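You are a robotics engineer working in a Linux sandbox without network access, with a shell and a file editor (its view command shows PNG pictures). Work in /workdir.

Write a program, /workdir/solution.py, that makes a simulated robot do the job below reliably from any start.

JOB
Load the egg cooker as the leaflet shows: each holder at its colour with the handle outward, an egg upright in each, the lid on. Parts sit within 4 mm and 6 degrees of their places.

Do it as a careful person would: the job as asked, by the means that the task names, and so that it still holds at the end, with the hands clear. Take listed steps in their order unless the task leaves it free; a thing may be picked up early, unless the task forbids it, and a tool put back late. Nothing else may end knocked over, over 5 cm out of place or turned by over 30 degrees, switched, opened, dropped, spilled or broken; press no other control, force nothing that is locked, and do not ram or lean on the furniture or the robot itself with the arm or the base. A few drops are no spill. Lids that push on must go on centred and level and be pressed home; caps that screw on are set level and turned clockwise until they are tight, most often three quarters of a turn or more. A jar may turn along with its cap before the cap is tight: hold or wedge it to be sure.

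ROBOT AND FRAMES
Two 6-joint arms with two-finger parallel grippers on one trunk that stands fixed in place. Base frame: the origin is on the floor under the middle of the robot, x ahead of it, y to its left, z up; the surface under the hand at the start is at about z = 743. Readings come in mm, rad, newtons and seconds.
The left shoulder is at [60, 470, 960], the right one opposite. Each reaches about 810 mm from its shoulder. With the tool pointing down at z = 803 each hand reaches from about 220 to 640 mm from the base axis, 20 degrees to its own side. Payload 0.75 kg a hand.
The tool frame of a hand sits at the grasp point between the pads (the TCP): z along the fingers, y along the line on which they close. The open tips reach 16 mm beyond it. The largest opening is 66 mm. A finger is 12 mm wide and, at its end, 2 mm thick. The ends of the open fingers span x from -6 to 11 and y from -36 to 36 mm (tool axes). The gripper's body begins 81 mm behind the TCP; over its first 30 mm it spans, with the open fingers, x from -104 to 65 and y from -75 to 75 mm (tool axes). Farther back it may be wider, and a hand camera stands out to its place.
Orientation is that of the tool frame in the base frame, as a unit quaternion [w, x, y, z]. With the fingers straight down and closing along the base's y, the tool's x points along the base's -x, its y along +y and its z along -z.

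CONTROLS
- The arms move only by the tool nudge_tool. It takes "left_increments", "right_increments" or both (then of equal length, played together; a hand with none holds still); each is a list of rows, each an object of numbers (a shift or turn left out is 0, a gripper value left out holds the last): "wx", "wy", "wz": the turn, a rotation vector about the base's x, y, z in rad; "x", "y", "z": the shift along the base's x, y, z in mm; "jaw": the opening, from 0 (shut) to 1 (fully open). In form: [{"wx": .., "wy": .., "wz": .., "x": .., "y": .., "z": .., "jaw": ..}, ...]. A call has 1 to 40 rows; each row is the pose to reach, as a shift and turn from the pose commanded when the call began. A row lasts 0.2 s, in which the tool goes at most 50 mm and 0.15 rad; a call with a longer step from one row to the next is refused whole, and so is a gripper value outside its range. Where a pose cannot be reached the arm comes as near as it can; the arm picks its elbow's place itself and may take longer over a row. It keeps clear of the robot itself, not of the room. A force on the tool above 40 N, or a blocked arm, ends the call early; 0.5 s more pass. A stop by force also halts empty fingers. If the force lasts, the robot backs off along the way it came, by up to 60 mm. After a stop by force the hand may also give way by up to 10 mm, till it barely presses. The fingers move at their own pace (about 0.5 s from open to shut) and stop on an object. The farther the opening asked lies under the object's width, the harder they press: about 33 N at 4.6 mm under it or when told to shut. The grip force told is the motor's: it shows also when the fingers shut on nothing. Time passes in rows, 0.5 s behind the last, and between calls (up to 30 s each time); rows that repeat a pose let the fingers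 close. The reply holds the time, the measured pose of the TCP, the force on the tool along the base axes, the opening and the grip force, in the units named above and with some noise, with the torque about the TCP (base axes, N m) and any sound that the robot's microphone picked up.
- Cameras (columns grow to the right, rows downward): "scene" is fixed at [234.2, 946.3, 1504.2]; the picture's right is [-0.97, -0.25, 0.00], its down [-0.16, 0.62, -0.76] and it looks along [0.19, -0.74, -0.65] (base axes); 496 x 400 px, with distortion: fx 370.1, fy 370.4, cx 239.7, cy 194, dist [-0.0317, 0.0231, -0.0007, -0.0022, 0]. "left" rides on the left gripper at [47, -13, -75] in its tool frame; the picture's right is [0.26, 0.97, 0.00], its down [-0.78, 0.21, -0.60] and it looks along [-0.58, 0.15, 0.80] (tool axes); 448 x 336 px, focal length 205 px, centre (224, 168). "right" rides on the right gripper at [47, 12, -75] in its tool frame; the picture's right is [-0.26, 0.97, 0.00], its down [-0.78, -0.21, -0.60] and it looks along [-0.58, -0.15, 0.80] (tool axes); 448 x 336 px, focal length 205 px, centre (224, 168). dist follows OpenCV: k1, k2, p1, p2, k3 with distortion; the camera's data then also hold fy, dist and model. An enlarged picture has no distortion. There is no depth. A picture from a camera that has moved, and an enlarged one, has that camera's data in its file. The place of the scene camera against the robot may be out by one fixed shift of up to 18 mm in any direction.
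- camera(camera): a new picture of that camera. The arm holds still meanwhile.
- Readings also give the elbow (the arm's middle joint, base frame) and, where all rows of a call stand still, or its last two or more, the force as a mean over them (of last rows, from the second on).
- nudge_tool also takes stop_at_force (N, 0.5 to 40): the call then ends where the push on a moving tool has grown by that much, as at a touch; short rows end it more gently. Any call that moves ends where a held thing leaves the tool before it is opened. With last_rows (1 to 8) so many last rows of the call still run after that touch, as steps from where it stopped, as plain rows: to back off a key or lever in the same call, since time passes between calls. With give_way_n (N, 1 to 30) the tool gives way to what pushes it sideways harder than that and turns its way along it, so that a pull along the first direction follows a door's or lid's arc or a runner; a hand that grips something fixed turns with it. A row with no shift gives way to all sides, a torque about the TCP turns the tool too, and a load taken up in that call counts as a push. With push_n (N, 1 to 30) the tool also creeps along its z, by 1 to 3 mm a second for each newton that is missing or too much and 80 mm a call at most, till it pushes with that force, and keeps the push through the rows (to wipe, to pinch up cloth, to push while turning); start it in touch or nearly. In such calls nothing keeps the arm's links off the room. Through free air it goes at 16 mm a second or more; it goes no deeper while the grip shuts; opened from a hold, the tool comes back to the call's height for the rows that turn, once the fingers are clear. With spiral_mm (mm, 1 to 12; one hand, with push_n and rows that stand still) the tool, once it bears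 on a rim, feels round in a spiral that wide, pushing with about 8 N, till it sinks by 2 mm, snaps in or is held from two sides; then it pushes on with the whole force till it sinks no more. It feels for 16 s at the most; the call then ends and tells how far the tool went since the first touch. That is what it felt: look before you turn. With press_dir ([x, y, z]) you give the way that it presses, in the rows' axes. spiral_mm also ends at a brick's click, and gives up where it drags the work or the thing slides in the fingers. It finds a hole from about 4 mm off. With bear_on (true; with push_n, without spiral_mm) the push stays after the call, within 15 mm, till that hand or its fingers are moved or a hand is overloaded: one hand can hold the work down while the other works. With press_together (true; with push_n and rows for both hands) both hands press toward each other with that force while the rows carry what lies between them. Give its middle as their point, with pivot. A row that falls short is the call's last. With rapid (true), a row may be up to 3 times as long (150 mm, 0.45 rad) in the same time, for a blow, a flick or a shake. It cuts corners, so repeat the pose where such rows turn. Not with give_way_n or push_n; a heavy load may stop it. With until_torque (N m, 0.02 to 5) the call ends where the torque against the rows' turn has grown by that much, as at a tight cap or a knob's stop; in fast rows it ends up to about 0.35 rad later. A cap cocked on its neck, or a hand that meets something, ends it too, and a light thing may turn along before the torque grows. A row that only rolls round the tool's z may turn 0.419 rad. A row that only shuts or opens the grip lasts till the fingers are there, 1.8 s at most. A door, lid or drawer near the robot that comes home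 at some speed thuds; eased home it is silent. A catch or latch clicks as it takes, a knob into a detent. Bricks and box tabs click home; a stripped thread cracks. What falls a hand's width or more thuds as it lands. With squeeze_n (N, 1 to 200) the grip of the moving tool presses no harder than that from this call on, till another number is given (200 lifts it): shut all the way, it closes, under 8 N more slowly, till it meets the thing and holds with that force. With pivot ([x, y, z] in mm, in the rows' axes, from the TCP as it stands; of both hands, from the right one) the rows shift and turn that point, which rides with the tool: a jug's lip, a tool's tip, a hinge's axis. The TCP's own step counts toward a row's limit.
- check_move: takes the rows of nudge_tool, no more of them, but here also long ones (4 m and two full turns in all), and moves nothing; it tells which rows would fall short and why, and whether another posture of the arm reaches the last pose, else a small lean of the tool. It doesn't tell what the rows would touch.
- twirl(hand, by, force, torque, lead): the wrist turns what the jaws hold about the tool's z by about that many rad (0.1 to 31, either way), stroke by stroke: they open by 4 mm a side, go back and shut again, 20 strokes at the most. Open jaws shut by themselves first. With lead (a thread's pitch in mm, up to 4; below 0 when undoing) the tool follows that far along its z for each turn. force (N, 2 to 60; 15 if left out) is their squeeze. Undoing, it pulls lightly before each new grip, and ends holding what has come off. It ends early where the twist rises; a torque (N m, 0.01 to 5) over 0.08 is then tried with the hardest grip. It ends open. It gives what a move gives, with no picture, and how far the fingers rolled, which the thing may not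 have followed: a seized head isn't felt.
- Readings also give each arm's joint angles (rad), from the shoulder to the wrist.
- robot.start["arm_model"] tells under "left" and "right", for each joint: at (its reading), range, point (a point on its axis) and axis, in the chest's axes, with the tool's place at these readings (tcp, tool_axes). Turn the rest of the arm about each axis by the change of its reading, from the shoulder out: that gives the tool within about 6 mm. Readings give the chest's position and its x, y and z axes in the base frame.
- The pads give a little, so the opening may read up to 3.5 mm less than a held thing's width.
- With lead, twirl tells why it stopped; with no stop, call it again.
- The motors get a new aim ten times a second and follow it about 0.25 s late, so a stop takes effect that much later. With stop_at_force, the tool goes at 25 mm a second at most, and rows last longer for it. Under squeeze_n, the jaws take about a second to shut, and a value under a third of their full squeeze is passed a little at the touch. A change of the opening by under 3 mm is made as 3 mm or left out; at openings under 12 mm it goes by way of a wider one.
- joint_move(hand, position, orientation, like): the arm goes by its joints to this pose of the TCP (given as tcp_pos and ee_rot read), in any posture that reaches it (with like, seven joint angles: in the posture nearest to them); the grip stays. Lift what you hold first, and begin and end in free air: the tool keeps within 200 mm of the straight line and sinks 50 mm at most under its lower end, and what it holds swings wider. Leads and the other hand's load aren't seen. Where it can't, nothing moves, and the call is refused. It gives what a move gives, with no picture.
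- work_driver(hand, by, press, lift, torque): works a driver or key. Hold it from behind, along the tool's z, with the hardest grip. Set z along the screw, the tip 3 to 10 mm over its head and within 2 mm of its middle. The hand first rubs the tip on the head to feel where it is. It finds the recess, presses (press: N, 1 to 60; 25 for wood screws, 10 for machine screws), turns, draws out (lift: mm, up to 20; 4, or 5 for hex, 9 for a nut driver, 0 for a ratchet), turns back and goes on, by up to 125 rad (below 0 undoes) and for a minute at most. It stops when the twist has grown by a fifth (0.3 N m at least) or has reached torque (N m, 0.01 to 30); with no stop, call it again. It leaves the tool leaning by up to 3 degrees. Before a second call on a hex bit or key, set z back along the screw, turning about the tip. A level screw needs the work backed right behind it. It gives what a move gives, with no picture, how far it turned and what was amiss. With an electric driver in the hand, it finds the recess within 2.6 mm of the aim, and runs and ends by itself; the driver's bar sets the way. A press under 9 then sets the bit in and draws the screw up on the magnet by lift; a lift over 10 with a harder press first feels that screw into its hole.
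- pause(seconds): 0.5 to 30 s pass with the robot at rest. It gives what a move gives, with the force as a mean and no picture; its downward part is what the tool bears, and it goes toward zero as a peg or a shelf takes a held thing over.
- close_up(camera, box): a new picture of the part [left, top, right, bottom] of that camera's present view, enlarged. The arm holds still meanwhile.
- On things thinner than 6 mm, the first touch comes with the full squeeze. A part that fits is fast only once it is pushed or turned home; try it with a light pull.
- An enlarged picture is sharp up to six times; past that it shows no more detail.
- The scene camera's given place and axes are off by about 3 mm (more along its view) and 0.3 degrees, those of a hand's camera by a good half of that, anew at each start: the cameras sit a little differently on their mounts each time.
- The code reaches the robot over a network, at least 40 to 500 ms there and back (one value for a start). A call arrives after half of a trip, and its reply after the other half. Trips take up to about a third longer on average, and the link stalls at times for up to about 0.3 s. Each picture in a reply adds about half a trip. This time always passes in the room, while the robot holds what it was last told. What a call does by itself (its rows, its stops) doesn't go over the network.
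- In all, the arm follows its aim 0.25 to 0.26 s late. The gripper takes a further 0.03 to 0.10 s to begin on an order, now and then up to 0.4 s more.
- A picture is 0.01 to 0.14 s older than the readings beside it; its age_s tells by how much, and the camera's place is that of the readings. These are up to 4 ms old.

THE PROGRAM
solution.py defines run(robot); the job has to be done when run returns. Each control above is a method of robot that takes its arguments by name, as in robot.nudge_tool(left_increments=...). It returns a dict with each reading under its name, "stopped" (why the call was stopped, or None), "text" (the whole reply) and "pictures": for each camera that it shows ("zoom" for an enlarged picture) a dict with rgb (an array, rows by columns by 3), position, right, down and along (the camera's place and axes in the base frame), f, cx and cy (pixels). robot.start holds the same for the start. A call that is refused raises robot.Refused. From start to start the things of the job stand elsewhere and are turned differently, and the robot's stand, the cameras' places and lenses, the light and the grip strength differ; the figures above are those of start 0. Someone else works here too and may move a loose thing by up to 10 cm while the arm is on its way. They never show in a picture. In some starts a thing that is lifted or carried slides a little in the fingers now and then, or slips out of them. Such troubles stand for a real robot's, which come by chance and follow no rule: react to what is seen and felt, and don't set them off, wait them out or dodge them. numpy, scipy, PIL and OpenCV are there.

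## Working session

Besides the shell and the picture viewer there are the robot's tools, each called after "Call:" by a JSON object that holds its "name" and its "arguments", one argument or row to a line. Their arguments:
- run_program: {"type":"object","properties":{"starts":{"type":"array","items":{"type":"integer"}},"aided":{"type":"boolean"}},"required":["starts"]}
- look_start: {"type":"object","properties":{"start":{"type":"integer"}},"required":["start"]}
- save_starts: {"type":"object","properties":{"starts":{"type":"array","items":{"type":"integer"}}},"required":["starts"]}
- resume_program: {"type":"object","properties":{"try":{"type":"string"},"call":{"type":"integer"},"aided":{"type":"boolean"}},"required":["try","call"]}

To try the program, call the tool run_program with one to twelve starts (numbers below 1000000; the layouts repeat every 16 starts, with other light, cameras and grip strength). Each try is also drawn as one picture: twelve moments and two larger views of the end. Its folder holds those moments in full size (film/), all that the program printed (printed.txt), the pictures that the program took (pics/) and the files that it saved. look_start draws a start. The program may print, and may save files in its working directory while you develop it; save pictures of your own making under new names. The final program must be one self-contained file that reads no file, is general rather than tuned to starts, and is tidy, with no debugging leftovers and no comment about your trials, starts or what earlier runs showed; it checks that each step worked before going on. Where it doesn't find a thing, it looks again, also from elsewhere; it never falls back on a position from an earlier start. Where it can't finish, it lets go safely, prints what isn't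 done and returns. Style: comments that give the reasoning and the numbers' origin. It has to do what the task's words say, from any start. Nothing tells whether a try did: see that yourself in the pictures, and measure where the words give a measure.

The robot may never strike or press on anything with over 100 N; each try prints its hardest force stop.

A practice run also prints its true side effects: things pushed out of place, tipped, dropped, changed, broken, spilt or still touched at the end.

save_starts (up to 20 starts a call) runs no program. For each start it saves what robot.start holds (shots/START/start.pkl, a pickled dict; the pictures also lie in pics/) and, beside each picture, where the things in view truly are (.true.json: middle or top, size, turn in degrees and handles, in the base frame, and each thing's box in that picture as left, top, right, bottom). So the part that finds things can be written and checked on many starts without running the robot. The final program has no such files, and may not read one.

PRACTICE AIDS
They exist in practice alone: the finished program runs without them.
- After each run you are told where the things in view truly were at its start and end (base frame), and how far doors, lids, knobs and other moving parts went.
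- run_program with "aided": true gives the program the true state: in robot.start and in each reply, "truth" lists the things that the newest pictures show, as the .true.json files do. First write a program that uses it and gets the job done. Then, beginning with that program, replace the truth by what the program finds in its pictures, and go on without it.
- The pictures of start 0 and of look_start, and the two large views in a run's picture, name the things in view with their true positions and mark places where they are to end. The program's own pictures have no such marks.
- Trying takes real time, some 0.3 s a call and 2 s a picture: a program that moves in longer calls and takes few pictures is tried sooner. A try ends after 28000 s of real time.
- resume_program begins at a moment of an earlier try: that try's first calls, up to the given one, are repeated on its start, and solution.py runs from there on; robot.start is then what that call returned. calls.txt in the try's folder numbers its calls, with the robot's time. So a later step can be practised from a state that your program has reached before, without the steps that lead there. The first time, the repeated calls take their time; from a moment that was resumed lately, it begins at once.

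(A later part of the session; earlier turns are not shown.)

```bash
cd /workdir && ls && wc -l parts/* && cat build.py && cat parts/1_geometry* parts/2_shapes*
```

```text
build.py
dev
mont.py
parts
parts_v1
pics
runs
shots
solution.py
start0
v
    89 parts/1_geometry.py
   267 parts/2_shapes.py
   203 parts/3_vision.py
   311 parts/4_belief.py
   261 parts/5_arm.py
   260 parts/6_plan.py
   130 parts/7_look.py
   245 parts/8_transfer.py
   212 parts/9_job.py
   112 parts/debug.py
  2090 total
"""python3 build.py [final | extra.py ...]  -> solution.py ; also writes dev/lib.py"""
import sys,glob,re
parts=sorted(glob.glob('/workdir/parts/[0-9]*.py'))
src=''.join(open(p).read() for p in parts)
dbg=open('/workdir/parts/debug.py').read()
open('/workdir/dev/lib.py','w').write(src+'\n'+dbg)
if sys.argv[1:]==['final']:
    out=''.join(l for l in src.splitlines(True) if not l.rstrip().endswith('# DEBUG')).rstrip()+'\n'
elif sys.argv[1:]==['lib']: sys.exit()
else:
    out=src+'\n'+dbg+''.join(open(p).read() for p in sys.argv[1:])
compile(out,'solution.py','exec')
open('/workdir/solution.py','w').write(out)
print(len(out.splitlines()),'lines')
"""Load the egg cooker in the leaflet's order: guard, grid, six holders, six eggs, lid.

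Every part is an edge model that is fitted to enlarged pictures.  All fits feed one Kalman
filter, which also learns the errors of the arms and cameras.  Most places lie beyond the reach
of a hand that points straight down, so grasps and paths are searched for against solid models.
Units: mm, rad, N.  A pose is a 4 x 4 matrix; most functions also take stacks of them.
"""
import contextlib
import itertools
from collections import Counter

import cv2
import numpy as np
from numpy.linalg import inv, norm
from scipy.optimize import linear_sum_assignment
from scipy.spatial.transform import Rotation

DEG = np.pi / 180
SIDES = (-1, 1)


class Trouble(Exception):
    """A step did not go as planned; the message tells what was seen or felt."""


# ------------------------------------------------------------------------------------ geometry

def twist(step):
    """The pose for a shift and a rotation vector, given as six numbers."""
    step = np.asarray(step, float)
    rows = step.reshape(-1, 6)
    poses = np.tile(np.eye(4), (len(rows), 1, 1))
    poses[:, :3, :3] = Rotation.from_rotvec(rows[:, 3:]).as_matrix()
    poses[:, :3, 3] = rows[:, :3]
    return poses.reshape(step.shape[:-1] + (4, 4))


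def untwist(pose):
    return np.concatenate([pose[..., :3, 3],
                           Rotation.from_matrix(pose[..., :3, :3]).as_rotvec()], -1)


def shift(x=0.0, y=0.0, z=0.0):
    offset = np.stack(np.broadcast_arrays(x, y, z), -1)
    poses = np.tile(np.eye(4), offset.shape[:-1] + (1, 1))
    poses[..., :3, 3] = offset
    return poses


def about(axis, angle):
    """The pose turned by `angle` about the axis "x", "y" or "z"."""
    i, j = {"x": (1, 2), "y": (2, 0), "z": (0, 1)}[axis]
    poses = np.tile(np.eye(4), np.shape(angle) + (1, 1))
    poses[..., i, i] = poses[..., j, j] = np.cos(angle)
    poses[..., j, i] = np.sin(angle)
    poses[..., i, j] = -np.sin(angle)
    return poses


def flat(x, y, z, yaw):
    return shift(x, y, z) @ about("z", yaw)


def moved(pose, points):
    """Points of a frame, expressed in the frame that holds its pose."""
    return points @ np.swapaxes(pose[..., :3, :3], -1, -2) + pose[..., None, :3, 3]


def unit(vectors):
    return vectors / (norm(vectors, axis=-1, keepdims=True) + 1e-12)


def yaw_of(pose):
    return np.arctan2(pose[..., 1, 0], pose[..., 0, 0])


def tilt_of(pose):
    return np.arccos(np.clip(pose[..., 2, 2], -1, 1))


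def wrapped(angle, period=2 * np.pi):
    return (angle + period / 2) % period - period / 2


def lattice(*axes):
    """All combinations of the axes' values, one to a row."""
    return np.stack(np.meshgrid(*axes, indexing="ij"), -1).reshape(-1, len(axes))


# -------------------------------------------------------------------------------------- shapes
# An edge sample is nine numbers: its place, its direction and the way to its brighter side
# (zero where that depends on the light).  All sizes were measured in enlarged pictures.

def line(start, end, count, bright=(0, 0, 0)):
    start, end = np.array(start, float), np.array(end, float)
    places = start + np.outer((np.arange(count) + 0.5) / count, end - start)
    return np.c_[places, np.tile(np.r_[unit(end - start), bright], (count, 1))]


def rectangle(x, y, z, half_x, half_y, spacing, inside=0):
    """A level rectangle; `inside` is 1 if it is brighter than what surrounds it, -1 if darker."""
    count_x, count_y = (max(1, round(2 * half / spacing)) for half in (half_x, half_y))
    edges = []
    for side in SIDES:
        at_x, at_y = x + side * half_x, y + side * half_y
        edges += [line((x - half_x, at_y, z), (x + half_x, at_y, z), count_x,
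                       (0, -side * inside, 0)),
                  line((at_x, y - half_y, z), (at_x, y + half_y, z), count_y,
                       (-side * inside, 0, 0))]
    return np.vstack(edges)


def circle(x, y, z, radius, count, inside=0):
    angle = (np.arange(count) + 0.5) * 2 * np.pi / count
    out = np.c_[np.cos(angle), np.sin(angle), np.zeros(count)]
    return np.c_[(x, y, z) + radius * out, np.cross((0, 0, 1), out), -inside * out]


def box(x, y, half_x, half_y, bottom, top):
    return x - half_x, y - half_y, bottom, x + half_x, y + half_y, top


def box_skin(corners, spacing):
    """Points that cover the surface of a box."""
    low, high = np.array(corners[:3], float), np.array(corners[3:], float)
    points = lattice(*(np.linspace(a, b, int(np.ceil((b - a) / spacing)) + 1)
                       for a, b in zip(low, high)))
    return points[(np.isclose(points, low) | np.isclose(points, high)).any(1)]


def turned_body(radii, heights):
    """The farthest point in given directions of a convex body that is round about z."""
    def farthest(directions):
        level = norm(directions[:, :2], axis=1)
        best = (np.outer(level, radii) + np.outer(directions[:, 2], heights)).argmax(1)
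        return np.c_[unit(directions[:, :2]) * np.take(radii, best)[:, None],
                     np.take(heights, best)]
    return farthest


def silhouette(farthest, count, eye):
    """Evenly spread edge samples on the outline of a convex body as seen from `eye`."""
    sight = unit(farthest(np.array([[1.0, 1, 1], [-1, -1, -1]])).mean(0) - eye)
    across = unit(np.cross(sight, np.eye(3)[np.abs(sight).argmin()]))
    angle = np.arange(48) * 2 * np.pi / 48
    fan = np.outer(np.cos(angle), across) + np.outer(np.sin(angle), np.cross(sight, across))
    normals = fan
    for _ in range(2):  # in perspective the grazing rays spread, and the normals lean with them
        rays = farthest(normals) - eye
        normals = unit(fan - np.outer((rays * fan).sum(1) / (rays @ sight), sight))
    corners = farthest(normals)
    chords = np.roll(corners, -1, 0) - corners
    lengths = norm(np.cross(chords, sight), axis=1) + 1e-9
    run = np.r_[0, np.cumsum(lengths)]
    wanted = (np.arange(count) + 0.5) / count * run[-1]
    index = np.searchsorted(run, wanted) - 1
    places = corners[index] + chords[index] * ((wanted - run[index]) / lengths[index])[:, None]
    along = unit(np.cross((normals + np.roll(normals, -1, 0))[index], places - eye))
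    return np.c_[places, along, np.zeros((count, 3))]


class Shape:
    """What a kind of thing looks like (edges, one curved body) and fills (boxes, balls)."""

    def __init__(self, edges=(), boxes=(), balls=(), curved=None, period=2 * np.pi, clear=False,
                 toppled=(), spacing=13):
        self.edges = np.vstack(list(edges) + [np.zeros((0, 9))])
        self.boxes = np.array(boxes, float).reshape(-1, 6)
        self.balls = np.array(balls, float).reshape(-1, 4)
        self.curved = curved    # its farthest-point function and its number of samples
        self.period = period    # the turn about z after which it looks the same; 0 if round
        self.clear = clear      # whether it hides none of its own edges
        directions = unit(box_skin((-1, -1, -1, 1, 1, 1), 0.7))
        self.skin = np.vstack([box_skin(corners, spacing) for corners in self.boxes]
                              + [ball[:3] + ball[3] * directions for ball in self.balls])
        self.low, self.high = self.skin.min(0), self.skin.max(0)
        self.corners = lattice(*zip(self.low, self.high))
        self.radius = norm(self.skin[:, :2], axis=1).max()
        self.rests = [np.eye(4)]    # its poses on a table: upright, then those after a fall
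        for turn in toppled:
            skin = moved(turn, self.skin)
            self.rests.append(shift(*-skin[:, :2].mean(0), -skin[:, 2].min()) @ turn)

    def seen_from(self, eye, stride=1):
        """The edge samples that the shape itself does not hide."""
        edges = self.edges[::stride]
        if not self.clear:
            edges = edges[~self.hides(edges[:, :3], eye, -0.15)]
        return np.vstack([edges, silhouette(*self.curved, eye)[::stride]]) if self.curved else edges

    def hides(self, points, eye, grown):
        """Whether the shape, grown by so much, lies between each point and the eye."""
        rays = (eye - points)[:, None] + 1e-9
        near = (self.boxes[:, :3] - grown - points[:, None]) / rays
        far = (self.boxes[:, 3:] + grown - points[:, None]) / rays
        enter, leave = np.minimum(near, far).max(2), np.maximum(near, far).min(2)
        to_ball = self.balls[:, :3] - points[:, None]
        share = np.clip((to_ball * rays).sum(2) / (rays * rays).sum(2), 0, 1)
        miss = norm(to_ball - share[..., None] * rays, axis=2)
        return (((enter < leave) & (leave > 0) & (enter < 1)).any(1)
                | (miss < self.balls[:, 3] + grown).any(1))

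    def distance(self, points):
        """How far each point is from the solid; below zero inside it."""
        nearest = np.full(len(points), np.inf, np.float32)
        columns = np.ascontiguousarray(points.T, np.float32)
        for corners in self.boxes.astype(np.float32):
            gap = np.maximum(corners[:3, None] - columns, columns - corners[3:, None])
            nearest = np.minimum(nearest, norm(np.maximum(gap, 0), axis=0)
                                 + np.minimum(gap.max(0), 0))
        for ball in self.balls.astype(np.float32):
            nearest = np.minimum(nearest, norm(columns - ball[:3, None], axis=0) - ball[3])
        return nearest


# Each shape has its origin in the middle of its underside.  The cooker's x runs along it and its
# y away from the side with the label.
RIM, FLOOR = 110.0, 30.0    # the cooker's rim and the floor of its 204 x 142 mm well
GUARD_PLATE = 12.0          # top of the guard's plate, on which the grid and the holders stand
GRID_WALL = 22.0
RING = 21.0                 # top of a holder's ring plate
KNOB = np.array([0, 29, 101.0])   # middle of a holder's 18 x 12 x 26 mm handle
KNOB_TOP = KNOB + lattice((-9, -3, 3, 9), (-6, 0, 6), [13])
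EGG_IN_RING, EGG_IN_BOARD = 5.5, 6.0    # height of an egg's underside there
EGG_WAIST = 24.5            # height of an egg's widest part
LID_RIB = 5.0               # the ribs under the lid sink so far into the well
COLUMNS, ROW = (70, 0, -70), 39     # the cells, in the leaflet's order of columns
MARK_ROW = 82.5             # the colour marks on the rim


def fin_edges(bottom, top):
    """The 44 x 4 mm fin by which the guard and the grid are carried."""
    return [rectangle(0, 0, top, 22, 2, 5)] + [line((x, y, bottom), (x, y, top), 3)
                                               for x in (-22, 22) for y in (-2, 2)]


def cooker_shape():
    edges = [rectangle(0, 0, RIM, 102, 71, 4, -1), rectangle(0, 0, RIM - 2, 119.8, 91.7, 12),
             rectangle(0, 0, 0, 120, 92, 16)]
    edges += [rectangle(x, side * MARK_ROW, RIM + 0.5, 16, 5.5, 4.5)
              for x in COLUMNS for side in SIDES]
    edges += [line((-100, -92.5, z), (100, -92.5, z), 16) for z in (35.4, 85)]   # the label
    edges += [line((x, -92.5, 35.4), (x, -92.5, 85), 6) for x in (-100, 100)]
    walls = []
    for side in SIDES:   # the upper outer edges are rounded, hence the narrower top layer
        walls += [box(0, side * 81.5, 120, 10.5, 0, RIM - 2), box(side * 111, 0, 9, 71, 0, RIM - 2),
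                  box(0, side * 80, 117, 9, RIM - 3, RIM),
                  box(side * 109.5, 0, 7.5, 71, RIM - 3, RIM)]
    return Shape(edges, walls + [box(0, 0, 102, 71, 0, FLOOR), box(0, 0, 144, 12, 0, 5)])


def guard_shape():
    holes = [circle(9.79 * i, 9.55 * j, GUARD_PLATE, 2.7, 4, -1)
             for i in range(-9, 10, 3) for j in (-6, -4, -2, 2, 4, 6)]
    feet = [box(90 * i, 57 * j, 5, 5, 0, GUARD_PLATE - 2) for i in SIDES for j in SIDES]
    return Shape([rectangle(0, 0, GUARD_PLATE, 100, 69, 4)] + holes + fin_edges(GUARD_PLATE, 34),
                 [box(0, 0, 100, 69, GUARD_PLATE - 2, GUARD_PLATE),
                  box(0, 0, 22, 2, GUARD_PLATE, 34)] + feet, period=np.pi)


def grid_shape():
    edges = fin_edges(27, 52) + [rectangle(0, 0, 27, 28, 12, 8)]
    walls = [box(0, 0, 22, 2, 27, 52), box(0, 0, 28, 12, 24, 27)]
    for y in (-ROW, ROW):
        edges += [rectangle(0, y, GRID_WALL, 99.5, 29.5, 6), rectangle(0, y, 0, 99.5, 29.5, 8, -1)]
        walls += [box(0, y + side * 28.25, 99.5, 1.25, 0, GRID_WALL) for side in SIDES]
        for x in COLUMNS:
            edges += [rectangle(x, y, GRID_WALL, 27, 27, 9, -1), rectangle(x, y, 0, 27, 27, 9, 1)]
            walls += [box(x + side * 28.25, y, 1.25, 27, 0, GRID_WALL) for side in SIDES]
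    return Shape(edges, walls, period=np.pi)


def holder_shape():
    edges = [rectangle(0, 0, RING, 25, 25, 4), rectangle(0, 0, 3, 25, 25, 7),
             circle(0, 0, RING, 19.5, 28)]
    edges += [line((side * 6, 24, 24), (side * 6, 24, 86), 14) for side in SIDES]
    solids = [box(0, 0, 25, 25, 0, 3), box(0, 0, 25, 25, RING - 2, RING),
              box(0, 24, 5.6, 1, 3, 88), box(0, KNOB[1], 9, 6, 88, 114)]
    falls = [about("y", 100 * DEG), about("y", -100 * DEG), about("x", 117 * DEG),
             about("x", -84 * DEG)]     # on a plate's edge and the handle
    return Shape(edges, solids, toppled=falls,
                 curved=(lambda way: KNOB + np.sign(way) * (6, 3, 10) + 3 * unit(way), 36))


def egg_shape():
    angle = np.linspace(0, np.pi, 120)
    radii = 21.37 * np.abs(np.sin(angle)) ** 1.07 * (1 + 0.15 * np.cos(angle))
    balls = [(0, 0, 20, 19.8), (0, 0, 25, 21.5), (0, 0, 34, 19), (0, 0, 43, 13.7)]
    return Shape(balls=balls, curved=(turned_body(radii, 28.5 * (1 - np.cos(angle))), 64),
                 period=0, toppled=[about("y", 98 * DEG)])


def lid_shape():
    edges = [rectangle(0, 0, 7.5, 114, 58, 6)]
    edges += [rectangle(side * 97.5, 0, LID_RIB, 3, 50, 8, 1) for side in SIDES]
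    solids = [box(0, 0, 114, 58, LID_RIB, 9), box(0, 0, 9, 9, 9, 32)]
    solids += [box(side * 97.5, 0, 2.5, 50, 0, LID_RIB) for side in SIDES]
    knob = turned_body((8.5, 10.2, 10.9, 10.9, 10.2, 8.5), (20, 20.7, 22.4, 29.6, 31.3, 32))
    return Shape(edges, solids, curved=(knob, 32), period=np.pi, clear=True)


def board_shape():
    holes = [circle(x, y, 20, 18, 8) for x in (-33, 33) for y in (-66, 0, 66)]
    return Shape([rectangle(0, 0, 20, 66, 100, 6), rectangle(0, 0, 0, 66, 100, 8)] + holes,
                 [box(0, 0, 66, 100, 0, 20)], period=np.pi)


def leaflet_shape():
    """A 420 x 302 mm card that leans back by 30 degrees, with the frames round its drawings."""
    def at(x, up):
        return x, up * np.sin(30 * DEG), up * np.cos(30 * DEG)
    edges = [line(at(-201, up), at(201, up), 20) for up in (0, 96, 184, 272, 302)]
    edges += [line(at(x, 8), at(x, 272), 16) for x in (-210, 0, 210)]
    edges += [line(at(x, 96), at(x, 272), 10) for x in (-100.5, 100.5)]
    steps = [(-210, at(0, up + 20)[1], at(0, up)[2], 210, 170, at(0, up + 20)[2])
             for up in range(0, 300, 20)]
    return Shape(edges, steps, clear=True)


COOKER, GUARD, GRID, HOLDER = cooker_shape(), guard_shape(), grid_shape(), holder_shape()
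EGG, LID, BOARD, LEAFLET = egg_shape(), lid_shape(), board_shape(), leaflet_shape()
NAMES = {COOKER: "cooker", LEAFLET: "leaflet", GUARD: "element guard", GRID: "holder grid",
         LID: "lid", BOARD: "egg board", HOLDER: "holder", EGG: "egg"}
# The robot's shoulders and the plate that carries them, which overhangs the table (base frame).
PEDESTAL = Shape(boxes=[box(75, 0, 105, 605, 775, 835)]
                 + [box(60, 470 * side, 70, 70, 835, 1030) for side in SIDES], spacing=200)

# A finger in cross-sections: tool z, its x from and to, and its inner and outer face counted from
# half the opening.  The inner faces lean, so flat things are held by the very tips.
FINGER = np.array([(16, -3, 9, 0, 2), (0, -8, 12, 1.2, 8), (-15, -14, 15, 2.3, 14),
                   (-30, -19, 18, 3.4, 21), (-38, -22, 21, 4, 23.5), (-47, -25, 27, 4.7, 25.5),
                   (-57, -28, 28, 5.5, 26.5), (-66, -21, 21, 6, 26.5), (-73, -21, 21, 6.5, 26.5)])
TIP = np.array([3.0, 0, 16])    # midway between the finger tips, in the tool frame
# The rest of the hand: rail, its top plate, hand camera, the housing opposite, neck and wrist.
HAND = Shape(boxes=[box(0, 0, 19, 77, -100, -73), box(0, 0, 34, 45, -104, -95),
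                    box(52, 0, 13, 26, -96, -74), box(-88, 0, 27, 27, -138, -93),
                    box(-14, 0, 28, 20, -135, -88), box(0, 0, 30, 30, -225, -135)], spacing=27)


def finger_sections(opening, heights):
    """Points round both fingers at the given tool heights: [finger, height, point, xyz]."""
    low, high, inner, outer = (np.interp(-heights, -FINGER[:, 0], column)
                               for column in FINGER.T[1:])
    ring = [np.c_[low + (high - low) * share, face + opening / 2, heights]
            for face in (inner, outer) for share in (0, 1 / 3, 2 / 3, 1)]
    return np.stack(ring, 1) * np.array([[1, -1, 1], [1, 1, 1]])[:, None, None]


def hand_skin(opening):
    """Points that cover the fingers and the hand, for one opening or for many."""
    heights = np.array([16, 10, 4, -2, -8, -14, -20, -27, -35, -45, -55, -66])
    fingers = finger_sections(0, heights).reshape(-1, 3)
    sides = np.repeat([-0.5, 0.5, 0], [len(fingers) // 2] * 2 + [len(HAND.skin)])
    return np.vstack([fingers, HAND.skin]) + np.multiply.outer(opening, np.outer(sides, (0, 1, 0)))
```

```bash
cd /workdir && cat parts/3_vision* parts/4_belief*
```

```text
# -------------------------------------------------------------------------------------- vision

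def camera_pose(picture):
    pose = shift(*picture["position"])
    axes = np.c_[picture["right"], picture["down"], picture["along"]]
    pose[:3, :3] = Rotation.from_matrix(axes).as_matrix()
    return pose


def sample(image, pixels, method=cv2.INTER_LINEAR, border=cv2.BORDER_CONSTANT):
    """The image's values at a table of pixel positions."""
    if not np.size(pixels):
        return np.zeros(np.shape(pixels)[:2] + image.shape[2:])
    return cv2.remap(image, np.asarray(pixels, np.float32), None, method, borderMode=border)


class View:
    """An undistorted picture.  Poses given to it are those of a shape in the camera's frame.

    `blockers` are pairs of a shape and its pose that may hide the shape looked for.
    """

    def __init__(self, rgb, focal, centre, camera):
        self.image = cv2.GaussianBlur(np.asarray(rgb, np.float32), (0, 0), 0.7)
        self.focal, self.camera = focal, camera
        self.centre = np.float32(centre) - 0.5   # OpenCV counts from a pixel's middle
        self.free = np.zeros(rgb.shape[:2], np.uint8)
        self.free[3:-3, 3:-3] = 1
        self.fields = {}

    def pixels(self, points):
        return points[..., :2] * (self.focal / np.maximum(points[..., 2:], 1)) + self.centre

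    def cover(self, points, margin):
        """Leave out of all fits what the convex hull of these points covers."""
        hull = cv2.convexHull(np.clip(self.pixels(points), -2e4, 2e4).astype(np.int32))
        cv2.fillConvexPoly(self.free, hull, 0)
        cv2.polylines(self.free, [hull], True, 0, 2 * int(margin) + 1)

    def is_free(self, points):
        return sample(self.free, self.pixels(points)[None], cv2.INTER_NEAREST)[0] > 0

    def visible(self, shape, pose, blockers, in_picture=True):
        edges = shape.seen_from(inv(pose)[:3, 3])
        if in_picture:
            edges = edges[self.is_free(moved(pose, edges[:, :3]))]
        return edges[~self.blocked(moved(pose, edges[:, :3]), blockers)]

    @staticmethod
    def blocked(points, blockers):
        hidden = np.zeros(len(points), bool)
        for shape, pose in blockers:
            middle = moved(pose, shape.corners).mean(0)
            if (norm(np.cross(unit(points), middle), axis=1) < norm(shape.high - shape.low) / 2).any():
                back = inv(pose)
                hidden |= shape.hides(moved(back, points), back[:3, 3], 0.5)
        return hidden

    def normals(self, pose, edges):
        """Each sample's pixel, its normal in the picture and the sign of its brighter side."""
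        places = self.pixels(moved(pose, edges[:, :3]))
        along, bright = (self.pixels(moved(pose, edges[:, :3] + 0.1 * edges[:, k:k + 3])) - places
                         for k in (3, 6))
        normals = unit(along)[:, ::-1] * (-1, 1)
        return places, normals, np.sign((bright * normals).sum(1))

    def field(self, blur):
        """Edge directions as (cos, sin) of the doubled angle, spread over `blur` pixels.

        Returns the field and the factor by which it is smaller than the picture.
        """
        level = max(0, round(2 * np.log2(blur)))
        if not self.fields:
            smooth = cv2.GaussianBlur(self.image, (0, 0), 0.8)
            dx, dy = cv2.Sobel(smooth, -1, 1, 0, scale=1 / 8), cv2.Sobel(smooth, -1, 0, 1, scale=1 / 8)
            doubled = np.dstack([(dx * dx - dy * dy).sum(2), 2 * (dx * dy).sum(2)])
            # Edges count alike whatever their contrast, once it is well over the grain.
            self.fields["sharp"] = doubled * (self.free / (norm(doubled, axis=2) + 12))[..., None]
        if level not in self.fields:
            blur = 2 ** (level / 2)
            scale = min(1, 1.5 / blur)
            small = cv2.resize(self.fields["sharp"], None, fx=scale, fy=scale,
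                               interpolation=cv2.INTER_AREA)
            self.fields[level] = cv2.GaussianBlur(small, (0, 0), blur * scale) * (1 + blur / 2), scale
        return self.fields[level]

    def agreement(self, pose, edges, points, blur):
        """How well the picture's edges agree with each set of `points`: `edges` moved a little."""
        field, scale = self.field(blur)
        normal_x, normal_y = self.normals(pose, edges)[1].T
        wanted = np.c_[normal_x ** 2 - normal_y ** 2, 2 * normal_x * normal_y].astype(np.float32)
        lens = np.diag([self.focal * scale, self.focal * scale, 1, 0])[:3]
        lens[:2, 2] = (self.centre + 0.5) * scale - 0.5
        found = sample(field, cv2.perspectiveTransform(points, lens))
        return found.reshape(len(points), -1) @ wanted.ravel() / len(edges)

    def seek(self, shape, pose, spread, blockers):
        """Promising poses among many drawn round `pose` with the covariance `spread`.

        The wider that leaves the search, the more are given; none if the pose is certain.
        """
        edges = self.visible(shape, pose, blockers, in_picture=False)
        edges = edges[::1 + len(edges) // 150]
        if len(edges) < 10:
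            return
        steps = np.random.default_rng(0).normal(size=(3000, 6)) @ np.linalg.cholesky(spread).T
        steps[0] = 0
        pixels = self.pixels(moved(pose @ twist(steps[:100]), edges[:, :3]))
        scatter = np.median(norm(pixels - pixels[0], axis=2))
        unlikely = 0.004 * (steps @ inv(spread) * steps).sum(1)

        def ranked(middle, scale):
            poses = middle @ twist(scale * steps)
            blur = max(1, scale * scatter / 6)
            scores = self.agreement(middle, edges, moved(poses, edges[:, :3]), blur)
            return poses[np.argsort(scale ** 2 * unlikely - scores)]

        if scatter > 1.5:
            for best in ranked(pose, 1.3)[:int(np.clip(scatter / 4, 1, 8))]:
                for scale in (0.5, 0.2, 0.08):
                    if scale * scatter > 2:
                        best = ranked(best, scale)[0]
                yield best

    def nearest_edges(self, pose, edges, reach):
        """Search along each sample's normal: the edge's pixel, the normal, and if there is one."""
        places, normals, signs = self.normals(pose, edges)
        offsets = np.arange(-reach - 3, reach + 3.01, 0.5)
        track = places[:, None] + offsets[:, None] * normals[:, None]
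        sideways = (normals[:, ::-1] * (-1, 1))[:, None]
        left, middle, right = (sample(self.image, track + k * sideways, cv2.INTER_CUBIC,
                                      cv2.BORDER_REPLICATE) for k in (-1.5, 0, 1.5))
        profile = (left + middle + right) / 3
        slope = profile[:, 2:] - profile[:, :-2]
        strength = np.where(signs[:, None] == 0, np.sqrt((slope ** 2).mean(2)),
                            slope.mean(2) * signs[:, None])
        before, here, after = strength[:, 4:-6], strength[:, 5:-5], strength[:, 6:-4]
        askew = np.sqrt(((right - left)[:, 6:-6] ** 2).mean(2)) / 3
        # The share of the slope that is left 2.5 pixels away tells shading from an outline.
        soft = ((slope[:, :-10] + slope[:, 10:]) * slope[:, 5:-5]).mean(2) / (2 * here ** 2 + 1e-6)
        sharp = np.abs(here) * np.clip(1 - soft / 0.6, 0, 1) ** 2
        # A peak of over 2 grey levels a pixel that runs within about 30 degrees of the edge.
        peak = (here > before) & (here >= after) & (here > 2) & (askew < 0.6 * here) & (sharp > 0)
        merit = peak * sharp ** 0.5 * np.exp(-(offsets[6:-6] / reach) ** 2)
        best = np.arange(len(edges)), merit.argmax(1)
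        bend = np.minimum(before[best] - 2 * here[best] + after[best], -1e-6)
        offset = offsets[6:-6][best[1]] + np.clip(0.25 * (before[best] - after[best]) / bend, -1, 1)
        return places + offset[:, None] * normals, normals, peak[best]

    def fit(self, shape, start, expected, spread, blockers):
        """Move the shape from `start` onto the picture's edges, given where it is expected.

        Returns the pose, the information matrix that the edges add, the share of the visible
        samples that lie on an edge, and their number.
        """
        pose, prior = start, inv(spread)
        per_mm = self.focal / max(moved(start, shape.corners)[:, 2].mean(), 60)
        tolerance = max(1.1, 0.6 * per_mm)   # the models are good to about 0.6 mm
        for reach in np.ceil(np.array([6, 3.5, 2, 2]) * tolerance):
            edges = self.visible(shape, pose, blockers)
            if len(edges) < 10:
                return pose, np.zeros((6, 6)), 0.0, 0
            targets, normals, found = self.nearest_edges(pose, edges, reach)
            for width in reach * np.array([0.5, 0.4, 0.3, 0.25]):
                points = moved(pose, edges[:, :3])
                misses = ((targets - self.pixels(points)) * normals).sum(1)
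                depth = points[:, 2:]
                pull = np.c_[normals, -(normals * points[:, :2] / depth).sum(1)] * self.focal / depth
                pull = pull @ pose[:3, :3]
                slopes = np.c_[pull, np.cross(edges[:, :3], pull)]
                # Robust weights; neighbouring samples err alike, so each counts for a third.
                weights = found / (1 + (misses / width) ** 2) ** 2 / (3 * (tolerance / 2) ** 2)
                information = slopes.T @ (slopes * weights[:, None])
                gradient = slopes.T @ (weights * misses) - prior @ untwist(inv(expected) @ pose)
                pose = pose @ twist(np.linalg.solve(information + prior, gradient))
        hits = int((found & (np.abs(misses) < tolerance)).sum())
        return pose, information, hits / len(edges), hits

    def shows(self, points, world):
        """Which of these points of the base frame can be seen."""
        points = moved(inv(self.camera.pose), points)
        return self.is_free(points) & ~self.blocked(points, world.blockers(self))

    def colour(self, points, blockers=()):
        """The median colour at those of the points that can be seen, or None."""
        seen = self.is_free(points) & ~self.blocked(points, blockers)
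        if seen.mean() < 0.3:
            return None
        return np.median(sample(self.image, self.pixels(points[seen])[None])[0], 0)


def colour_name(colour, metal):
    """Name a handle's or a mark's colour; bare metal beside it tells the light's cast and strength."""
    if colour is None or metal is None:
        return None
    relative = (colour + 5) / (metal + 5)   # the offset keeps grain from tinting black
    hue, saturation, value = cv2.cvtColor(np.float32([[relative]]), cv2.COLOR_RGB2HSV)[0, 0]
    if saturation < 0.24:
        return "white" if value > 0.57 else "black"
    hues = {"red": 0, "yellow": 52, "green": 125, "blue": 215}
    return min(hues, key=lambda name: abs(wrapped(hue - hues[name], 360)))


# ------------------------------------------------------------------------------ what is where

class Belief:
    """A Kalman filter over the errors of all frames, six numbers to a frame."""

    def __init__(self):
        self.errors = np.zeros(0)
        self.covariance = np.zeros((0, 0))

    def new_slot(self):
        self.errors = np.pad(self.errors, (0, 6))
        self.covariance = np.pad(self.covariance, (0, 6))
        return np.arange(len(self.errors) - 6, len(self.errors))

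    def predict(self, camera, frame):
        """The frame's pose as the camera should see it, and its derivatives by the errors."""
        expected = inv(camera.pose) @ frame.pose
        slopes = np.zeros((6, len(self.errors)))
        for index in np.union1d(camera.slots(), frame.slots()):
            self.errors[index] += 1e-5
            slopes[:, index] = untwist(inv(camera.pose @ expected) @ frame.pose) / 1e-5
            self.errors[index] -= 1e-5
        return expected, slopes

    def correct(self, slopes, spread, step, information):
        """Take in a fit that moved a predicted pose with covariance `spread` by `step`."""
        gain = self.covariance @ slopes.T @ inv(spread)
        self.errors += gain @ step
        self.covariance -= gain @ (spread - inv(inv(spread) + information)) @ gain.T
        self.covariance = (self.covariance + self.covariance.T) / 2


def doubt(level, height, tilt, yaw):
    """Standard deviations of a pose's six numbers, from mm and degrees."""
    return np.array([level, level, height, tilt * DEG, tilt * DEG, yaw * DEG])


class Frame:
    """A pose relative to a parent frame (None for the base), with an error that is estimated."""

    def __init__(self, belief, parent, base, deviation):
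        self.belief, self.slot = belief, belief.new_slot()
        self.parent, self.base = parent, base
        self.fade(0, deviation)

    @property
    def local(self):
        return self.base @ twist(self.belief.errors[self.slot])

    @property
    def pose(self):
        return self.parent.pose @ self.local if self.parent else self.local

    def slots(self):
        return np.r_[self.parent.slots(), self.slot] if self.parent else self.slot

    def attach(self, parent, pose):
        """From now on the frame rides on `parent`, starting from `pose` in the base frame."""
        self.parent, self.base = parent, inv(parent.pose) @ pose
        self.fade(0, np.zeros(6))

    def loosen(self, deviation, axes=None):
        """Add doubt, along and about its own axes or those of another pose in the base frame."""
        axes = np.eye(4) if axes is None else inv(self.pose) @ axes
        turn, lever = axes[:3, :3], np.cross(axes[:3, 3], axes[:3, :3].T).T
        factor = np.block([[turn, lever], [0 * turn, turn]]) * deviation
        self.belief.covariance[np.ix_(self.slot, self.slot)] += factor @ factor.T

    def fade(self, kept, deviation):
        """Forget the error's estimate but for the share `kept`."""
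        self.belief.errors[self.slot] *= kept
        self.belief.covariance[self.slot] *= kept
        self.belief.covariance[:, self.slot] *= kept
        self.loosen(np.sqrt(1 - kept ** 2) * deviation)


class Thing(Frame):
    def __init__(self, shape, parent, pose):
        super().__init__(parent.belief, parent, inv(parent.pose) @ pose, np.zeros(6))
        self.shape = shape
        self.votes = Counter()  # a holder's colour as the pictures have shown it
        self.tries = 0          # how often the robot has set about moving it

    @property
    def colour(self):
        return max(self.votes, key=self.votes.get, default=None)

    @property
    def in_cooker(self):
        return isinstance(self.parent, Thing)

    @property
    def middle(self):
        return moved(self.pose, self.shape.corners).mean(0)

    def surroundings(self, margin):
        """The corners of a box round the thing."""
        corners = moved(self.pose, self.shape.corners)
        return corners + margin * np.sign(corners - self.middle)

    def __str__(self):
        return f"{self.colour} holder" if self.colour else NAMES[self.shape]


WORK_AREA = (190, -720, 950, 860)   # x and y from and to: what the arms reach, and a little more
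FIT_NOISE = doubt(0.2, 0.3, 0.15, 0.1)  # what the models' own errors leave open in one picture
# How far a thing may slide, in the tool's axes: mainly along the pads and round the closing line.
SLIDE = np.array([3, 0.2, 3, 1.5 * DEG, 6 * DEG, 1 * DEG])
# Shares of samples that lie on an edge.  A true fit has 0.6 even in a poor picture, but a wide
# search finds as much in clutter.  Beyond a clean fit there is no need to search on.
GOOD_FIT, SURE_FIT, CLEAN_FIT = 0.55, 0.7, 0.88


def handle_colour(view, pose, blockers):
    handle = KNOB + lattice((-3, 3), (-2, 2), (-6, 0, 6))
    ring = circle(0, 0, RING, 23, 12)[:, :3]
    return colour_name(*(view.colour(moved(pose, points), blockers) for points in (handle, ring)))


class World:
    """The things found so far, and the means to find and follow them in pictures."""

    def __init__(self):
        self.belief = Belief()
        self.table = Frame(self.belief, None, shift(z=743), doubt(0, 10, 0, 0))
        self.things = []
        self.vacated = {}   # shape: the place from which such a thing has last gone

    def all(self, shape):
        return [thing for thing in self.things if thing.shape is shape]

    @property
    def height(self):
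        return self.table.pose[2, 3]

    def forget(self, thing):
        debug_say("forget", thing, thing.pose[:3, 3])  # DEBUG
        self.things.remove(thing)
        self.vacated[thing.shape] = np.r_[thing.middle[:2], self.height]

    def blockers(self, view, but=None):
        back = inv(view.camera.pose)
        return [(thing.shape, back @ thing.pose) for thing in self.things if thing is not but]

    def share_in_view(self, view, thing):
        pose = inv(view.camera.pose) @ thing.pose
        return (len(view.visible(thing.shape, pose, self.blockers(view, thing)))
                / len(thing.shape.seen_from(inv(pose)[:3, 3])))

    def match(self, view, thing, seek=True):
        """Fit the thing to a picture.  Returns the fit's merit (0 if the thing is not there, 1 for
        a clean fit just where expected), the pose, and the arguments for correcting the belief."""
        expected, slopes = self.belief.predict(view.camera, thing)
        spread = slopes @ self.belief.covariance @ slopes.T + np.diag(FIT_NOISE ** 2)
        # Distance comes from apparent size, which blur and bevels falsify by about 0.15 mm a side.
        sight = inv(expected)[:3, 3] * 0.15 / thing.shape.radius
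        spread[:3, :3] += np.outer(sight, sight)
        blockers, fits = self.blockers(view, thing), []
        restarts = view.seek(thing.shape, expected, spread, blockers) if seek else ()
        for start in itertools.chain([expected], restarts):
            pose, information, quality, hits = view.fit(thing.shape, start, expected, spread, blockers)
            step = untwist(inv(expected) @ pose)
            surprise = step @ inv(spread) @ step    # 6 is usual for six numbers
            merit = quality ** 2 * np.exp(-surprise / 25)
            fits.append((merit * hits ** 0.5, merit, quality, hits, surprise, pose, step, information))
            if len(fits) > 1 and quality > CLEAN_FIT:
                break
        _, merit, quality, hits, surprise, pose, step, information = max(fits, key=lambda fit: fit[0])
        debug_fit(view, thing, pose, blockers, quality, hits, step, surprise)  # DEBUG
        needed = SURE_FIT if len(fits) > 4 and thing.shape is COOKER else GOOD_FIT
        good = quality >= needed and hits >= 20 and surprise < 40
        return good * merit, pose, (slopes, spread, step, information)

    def observe(self, view, thing, nudged=False, seek=True):
        """Correct all estimates by a picture of the thing; False if it is not where expected.

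        With `nudged` it may have been pushed or have slid a little, if that fits clearly better.
        """
        merit, pose, correction = self.match(view, thing, seek)
        if nudged and merit < 0.6:
            before = self.belief.covariance.copy()
            if thing.parent is self.table and tilt_of(thing.pose) < 5 * DEG:
                thing.loosen(doubt(6, 0, 0, 6))
            elif thing.parent is self.table or thing.in_cooker:
                thing.loosen(doubt(4, 4, 5, 5), shift(*thing.middle))
            else:
                thing.loosen(SLIDE, thing.parent.pose @ shift(*TIP))
            loose = self.match(view, thing)
            if merit < 0.6 * loose[0]:
                merit, pose, correction = loose
            else:
                self.belief.covariance = before
        if merit:
            self.belief.correct(*correction)
        if merit and thing.shape is HOLDER and not thing.tries:     # later the hand shades it
            name = handle_colour(view, pose, self.blockers(view, thing))
            thing.votes.update({name: view.focal / pose[2, 3]} if name else {})
        return merit > 0

    def candidates(self, view, shape, rest, area):
        """Places and turns on the table at which the picture resembles the shape, best first."""
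        back, skin = inv(view.camera.pose), moved(rest, shape.skin)
        radius = norm(skin[:, :2], axis=1).max()
        period = shape.period if rest is shape.rests[0] else 2 * np.pi
        step = 4 if radius < 60 else 6
        yaws = np.arange(0, period or 1e-3, 1.5 * step / radius)
        if shape in (LEAFLET, COOKER):      # their print faces the robot, more or less
            yaws = yaws[np.sin(yaws) < (-0.6 if shape is LEAFLET else 0)]
        side = 24 * step    # within a patch this wide the shape shows the same edges
        offsets = lattice(*[np.arange(0, side, step) - side / 2] * 2, [0])
        found = []
        for x, y in lattice(np.arange(area[0], area[2], side), np.arange(area[1], area[3], side)):
            middle = np.array([x + side / 2, y + side / 2, self.height])
            places = middle + offsets
            usable = view.is_free(moved(back, places + (0, 0, min(skin[:, 2].max(), 30))))
            for thing in self.things:
                if {thing.shape, shape} != {EGG, BOARD}:
                    local = moved(inv(thing.pose), places + (0, 0, 10))
                    usable &= ((local < thing.shape.low) | (local > thing.shape.high)).any(1)
            if not usable.any():
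                continue
            places, slides = places[usable], np.float32(offsets[usable] @ back[:3, :3].T)
            for yaw in yaws:
                pose = back @ flat(*middle, yaw) @ rest
                edges = shape.seen_from(inv(pose)[:3, 3], 1 + len(shape.edges) // 100)
                points = np.repeat(slides[:, None], len(edges), 1)
                points += np.float32(moved(pose, edges[:, :3]))
                blur = 0.55 * step * view.focal / max(pose[2, 3], 100)
                scores = view.agreement(pose, edges, points, blur)
                found += [(scores[k], *places[k], yaw)
                          for k in np.argsort(-scores)[:2 if period else 60]]
        chosen = []
        for _, x, y, z, yaw in sorted(found, reverse=True)[:3000]:
            if all(np.hypot(x - a, y - b) > 2.5 * step
                   or abs(wrapped(yaw - c, period or 1)) * radius > 5 * step for a, b, c in chosen):
                chosen.append((x, y, yaw))
                yield back @ flat(x, y, z, yaw) @ rest

    def discover(self, view, shape, wanted, area):
        """Add up to `wanted` things of this shape that are on the table and not yet known.

        Toppled ones are looked for as well once such a thing has gone from where it was.
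        """
        fits, blockers = [], self.blockers(view)
        for rest in shape.rests[:None if shape in self.vacated else 1]:
            deviation = doubt(8, 4, 0.3, 8) if rest is shape.rests[0] else doubt(7, 7, 6, 6)
            spread = np.diag(deviation ** 2)
            for pose in itertools.islice(self.candidates(view, shape, rest, area), 8 + 8 * wanted):
                start = next(view.seek(shape, pose, spread / 6, blockers), pose)
                pose, _, quality, hits = view.fit(shape, start, pose, spread, blockers)
                fits.append((quality ** 2 * hits, pose, spread, rest))
        for _, pose, spread, rest in sorted(fits, key=lambda fit: -fit[0]):
            # Those taken meanwhile may hide parts of this one, so it is judged anew.
            pose, _, quality, hits = view.fit(shape, pose, pose, spread / 9, self.blockers(view))
            needed = 0.3 * len(shape.seen_from(inv(pose)[:3, 3]))
            debug_cand(view, shape, pose, quality, hits, needed)  # DEBUG
            if hits >= needed and quality >= (SURE_FIT if hits < 150 else GOOD_FIT):
                wanted -= self.admit(view, shape, rest, pose)
            if not wanted:
                break

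    def admit(self, view, shape, rest, pose):
        """Make a thing of a fit if its colour is right and its place is free."""
        blockers, height = self.blockers(view), self.height
        found, upright = view.camera.pose @ pose @ inv(rest), rest is shape.rests[0]
        deviation = doubt(30, 0.3, 0.1, 10) if upright else doubt(30, 2, 4, 10)
        taken = [None] + [thing.colour for thing in self.things]
        if shape is HOLDER and handle_colour(view, pose, blockers) in taken:
            return False
        if shape is EGG:
            shell = view.colour(moved(pose, lattice((-8, 0, 8), (-8, 0, 8), (26, 38))), blockers)
            if shell is None or shell[0] < 80 or shell[0] < 1.15 * shell[2]:   # brown and lit
                return False
            if any((np.abs((inv(board.pose) @ found)[:2, 3]) < BOARD.high[:2]).all()
                   for board in self.all(BOARD)):
                height += EGG_IN_BOARD if upright else 2 * EGG_IN_BOARD
                if EGG in self.vacated:     # after a fall it may lean in its hole
                    deviation = doubt(30, 2, 12, 10)
        eye = view.camera.pose[:3, 3]   # slide it along the line of sight onto what it stands on
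        place = eye + (found[:3, 3] - eye) * (height - eye[2]) / (found[2, 3] - eye[2])
        standing = flat(*place, yaw_of(found)) @ rest
        others = [thing for thing in self.things if {thing.shape, shape} != {EGG, BOARD}]
        middle = moved(standing, shape.corners).mean(0)
        if (clearance(moved(standing, shape.skin)[None], others)[0] < -4
                or any(norm(thing.middle - middle) < 30 for thing in others)):
            return False
        thing = Thing(shape, self.table, standing)
        thing.loosen(deviation, shift(*middle))
        if not self.observe(view, thing, seek=False):
            return False
        self.things.append(thing)
        debug_say("found", thing, thing.middle, round(tilt_of(thing.pose) / DEG))  # DEBUG
        return True


def clearance(points, things, limit=25.0):
    """For each set of points, its least distance from the things' solids, up to `limit`."""
    flat_points = points.reshape(-1, 3)
    x, y, z = np.ascontiguousarray(flat_points.T, np.float32)
    nearest = np.full(len(flat_points), limit, np.float32)
    for shape, pose in [(thing.shape, thing.pose) for thing in things] + [(PEDESTAL, np.eye(4))]:
        corners = moved(pose, shape.corners)
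        low, high = corners.min(0) - limit, corners.max(0) + limit
        near = np.flatnonzero((z < high[2]) & (x > low[0]) & (x < high[0])
                              & (y > low[1]) & (y < high[1]))
        if len(near):
            nearest[near] = np.minimum(nearest[near],
                                       shape.distance(moved(inv(pose), flat_points[near])))
    return nearest.reshape(points.shape[:-1]).min(-1)
```

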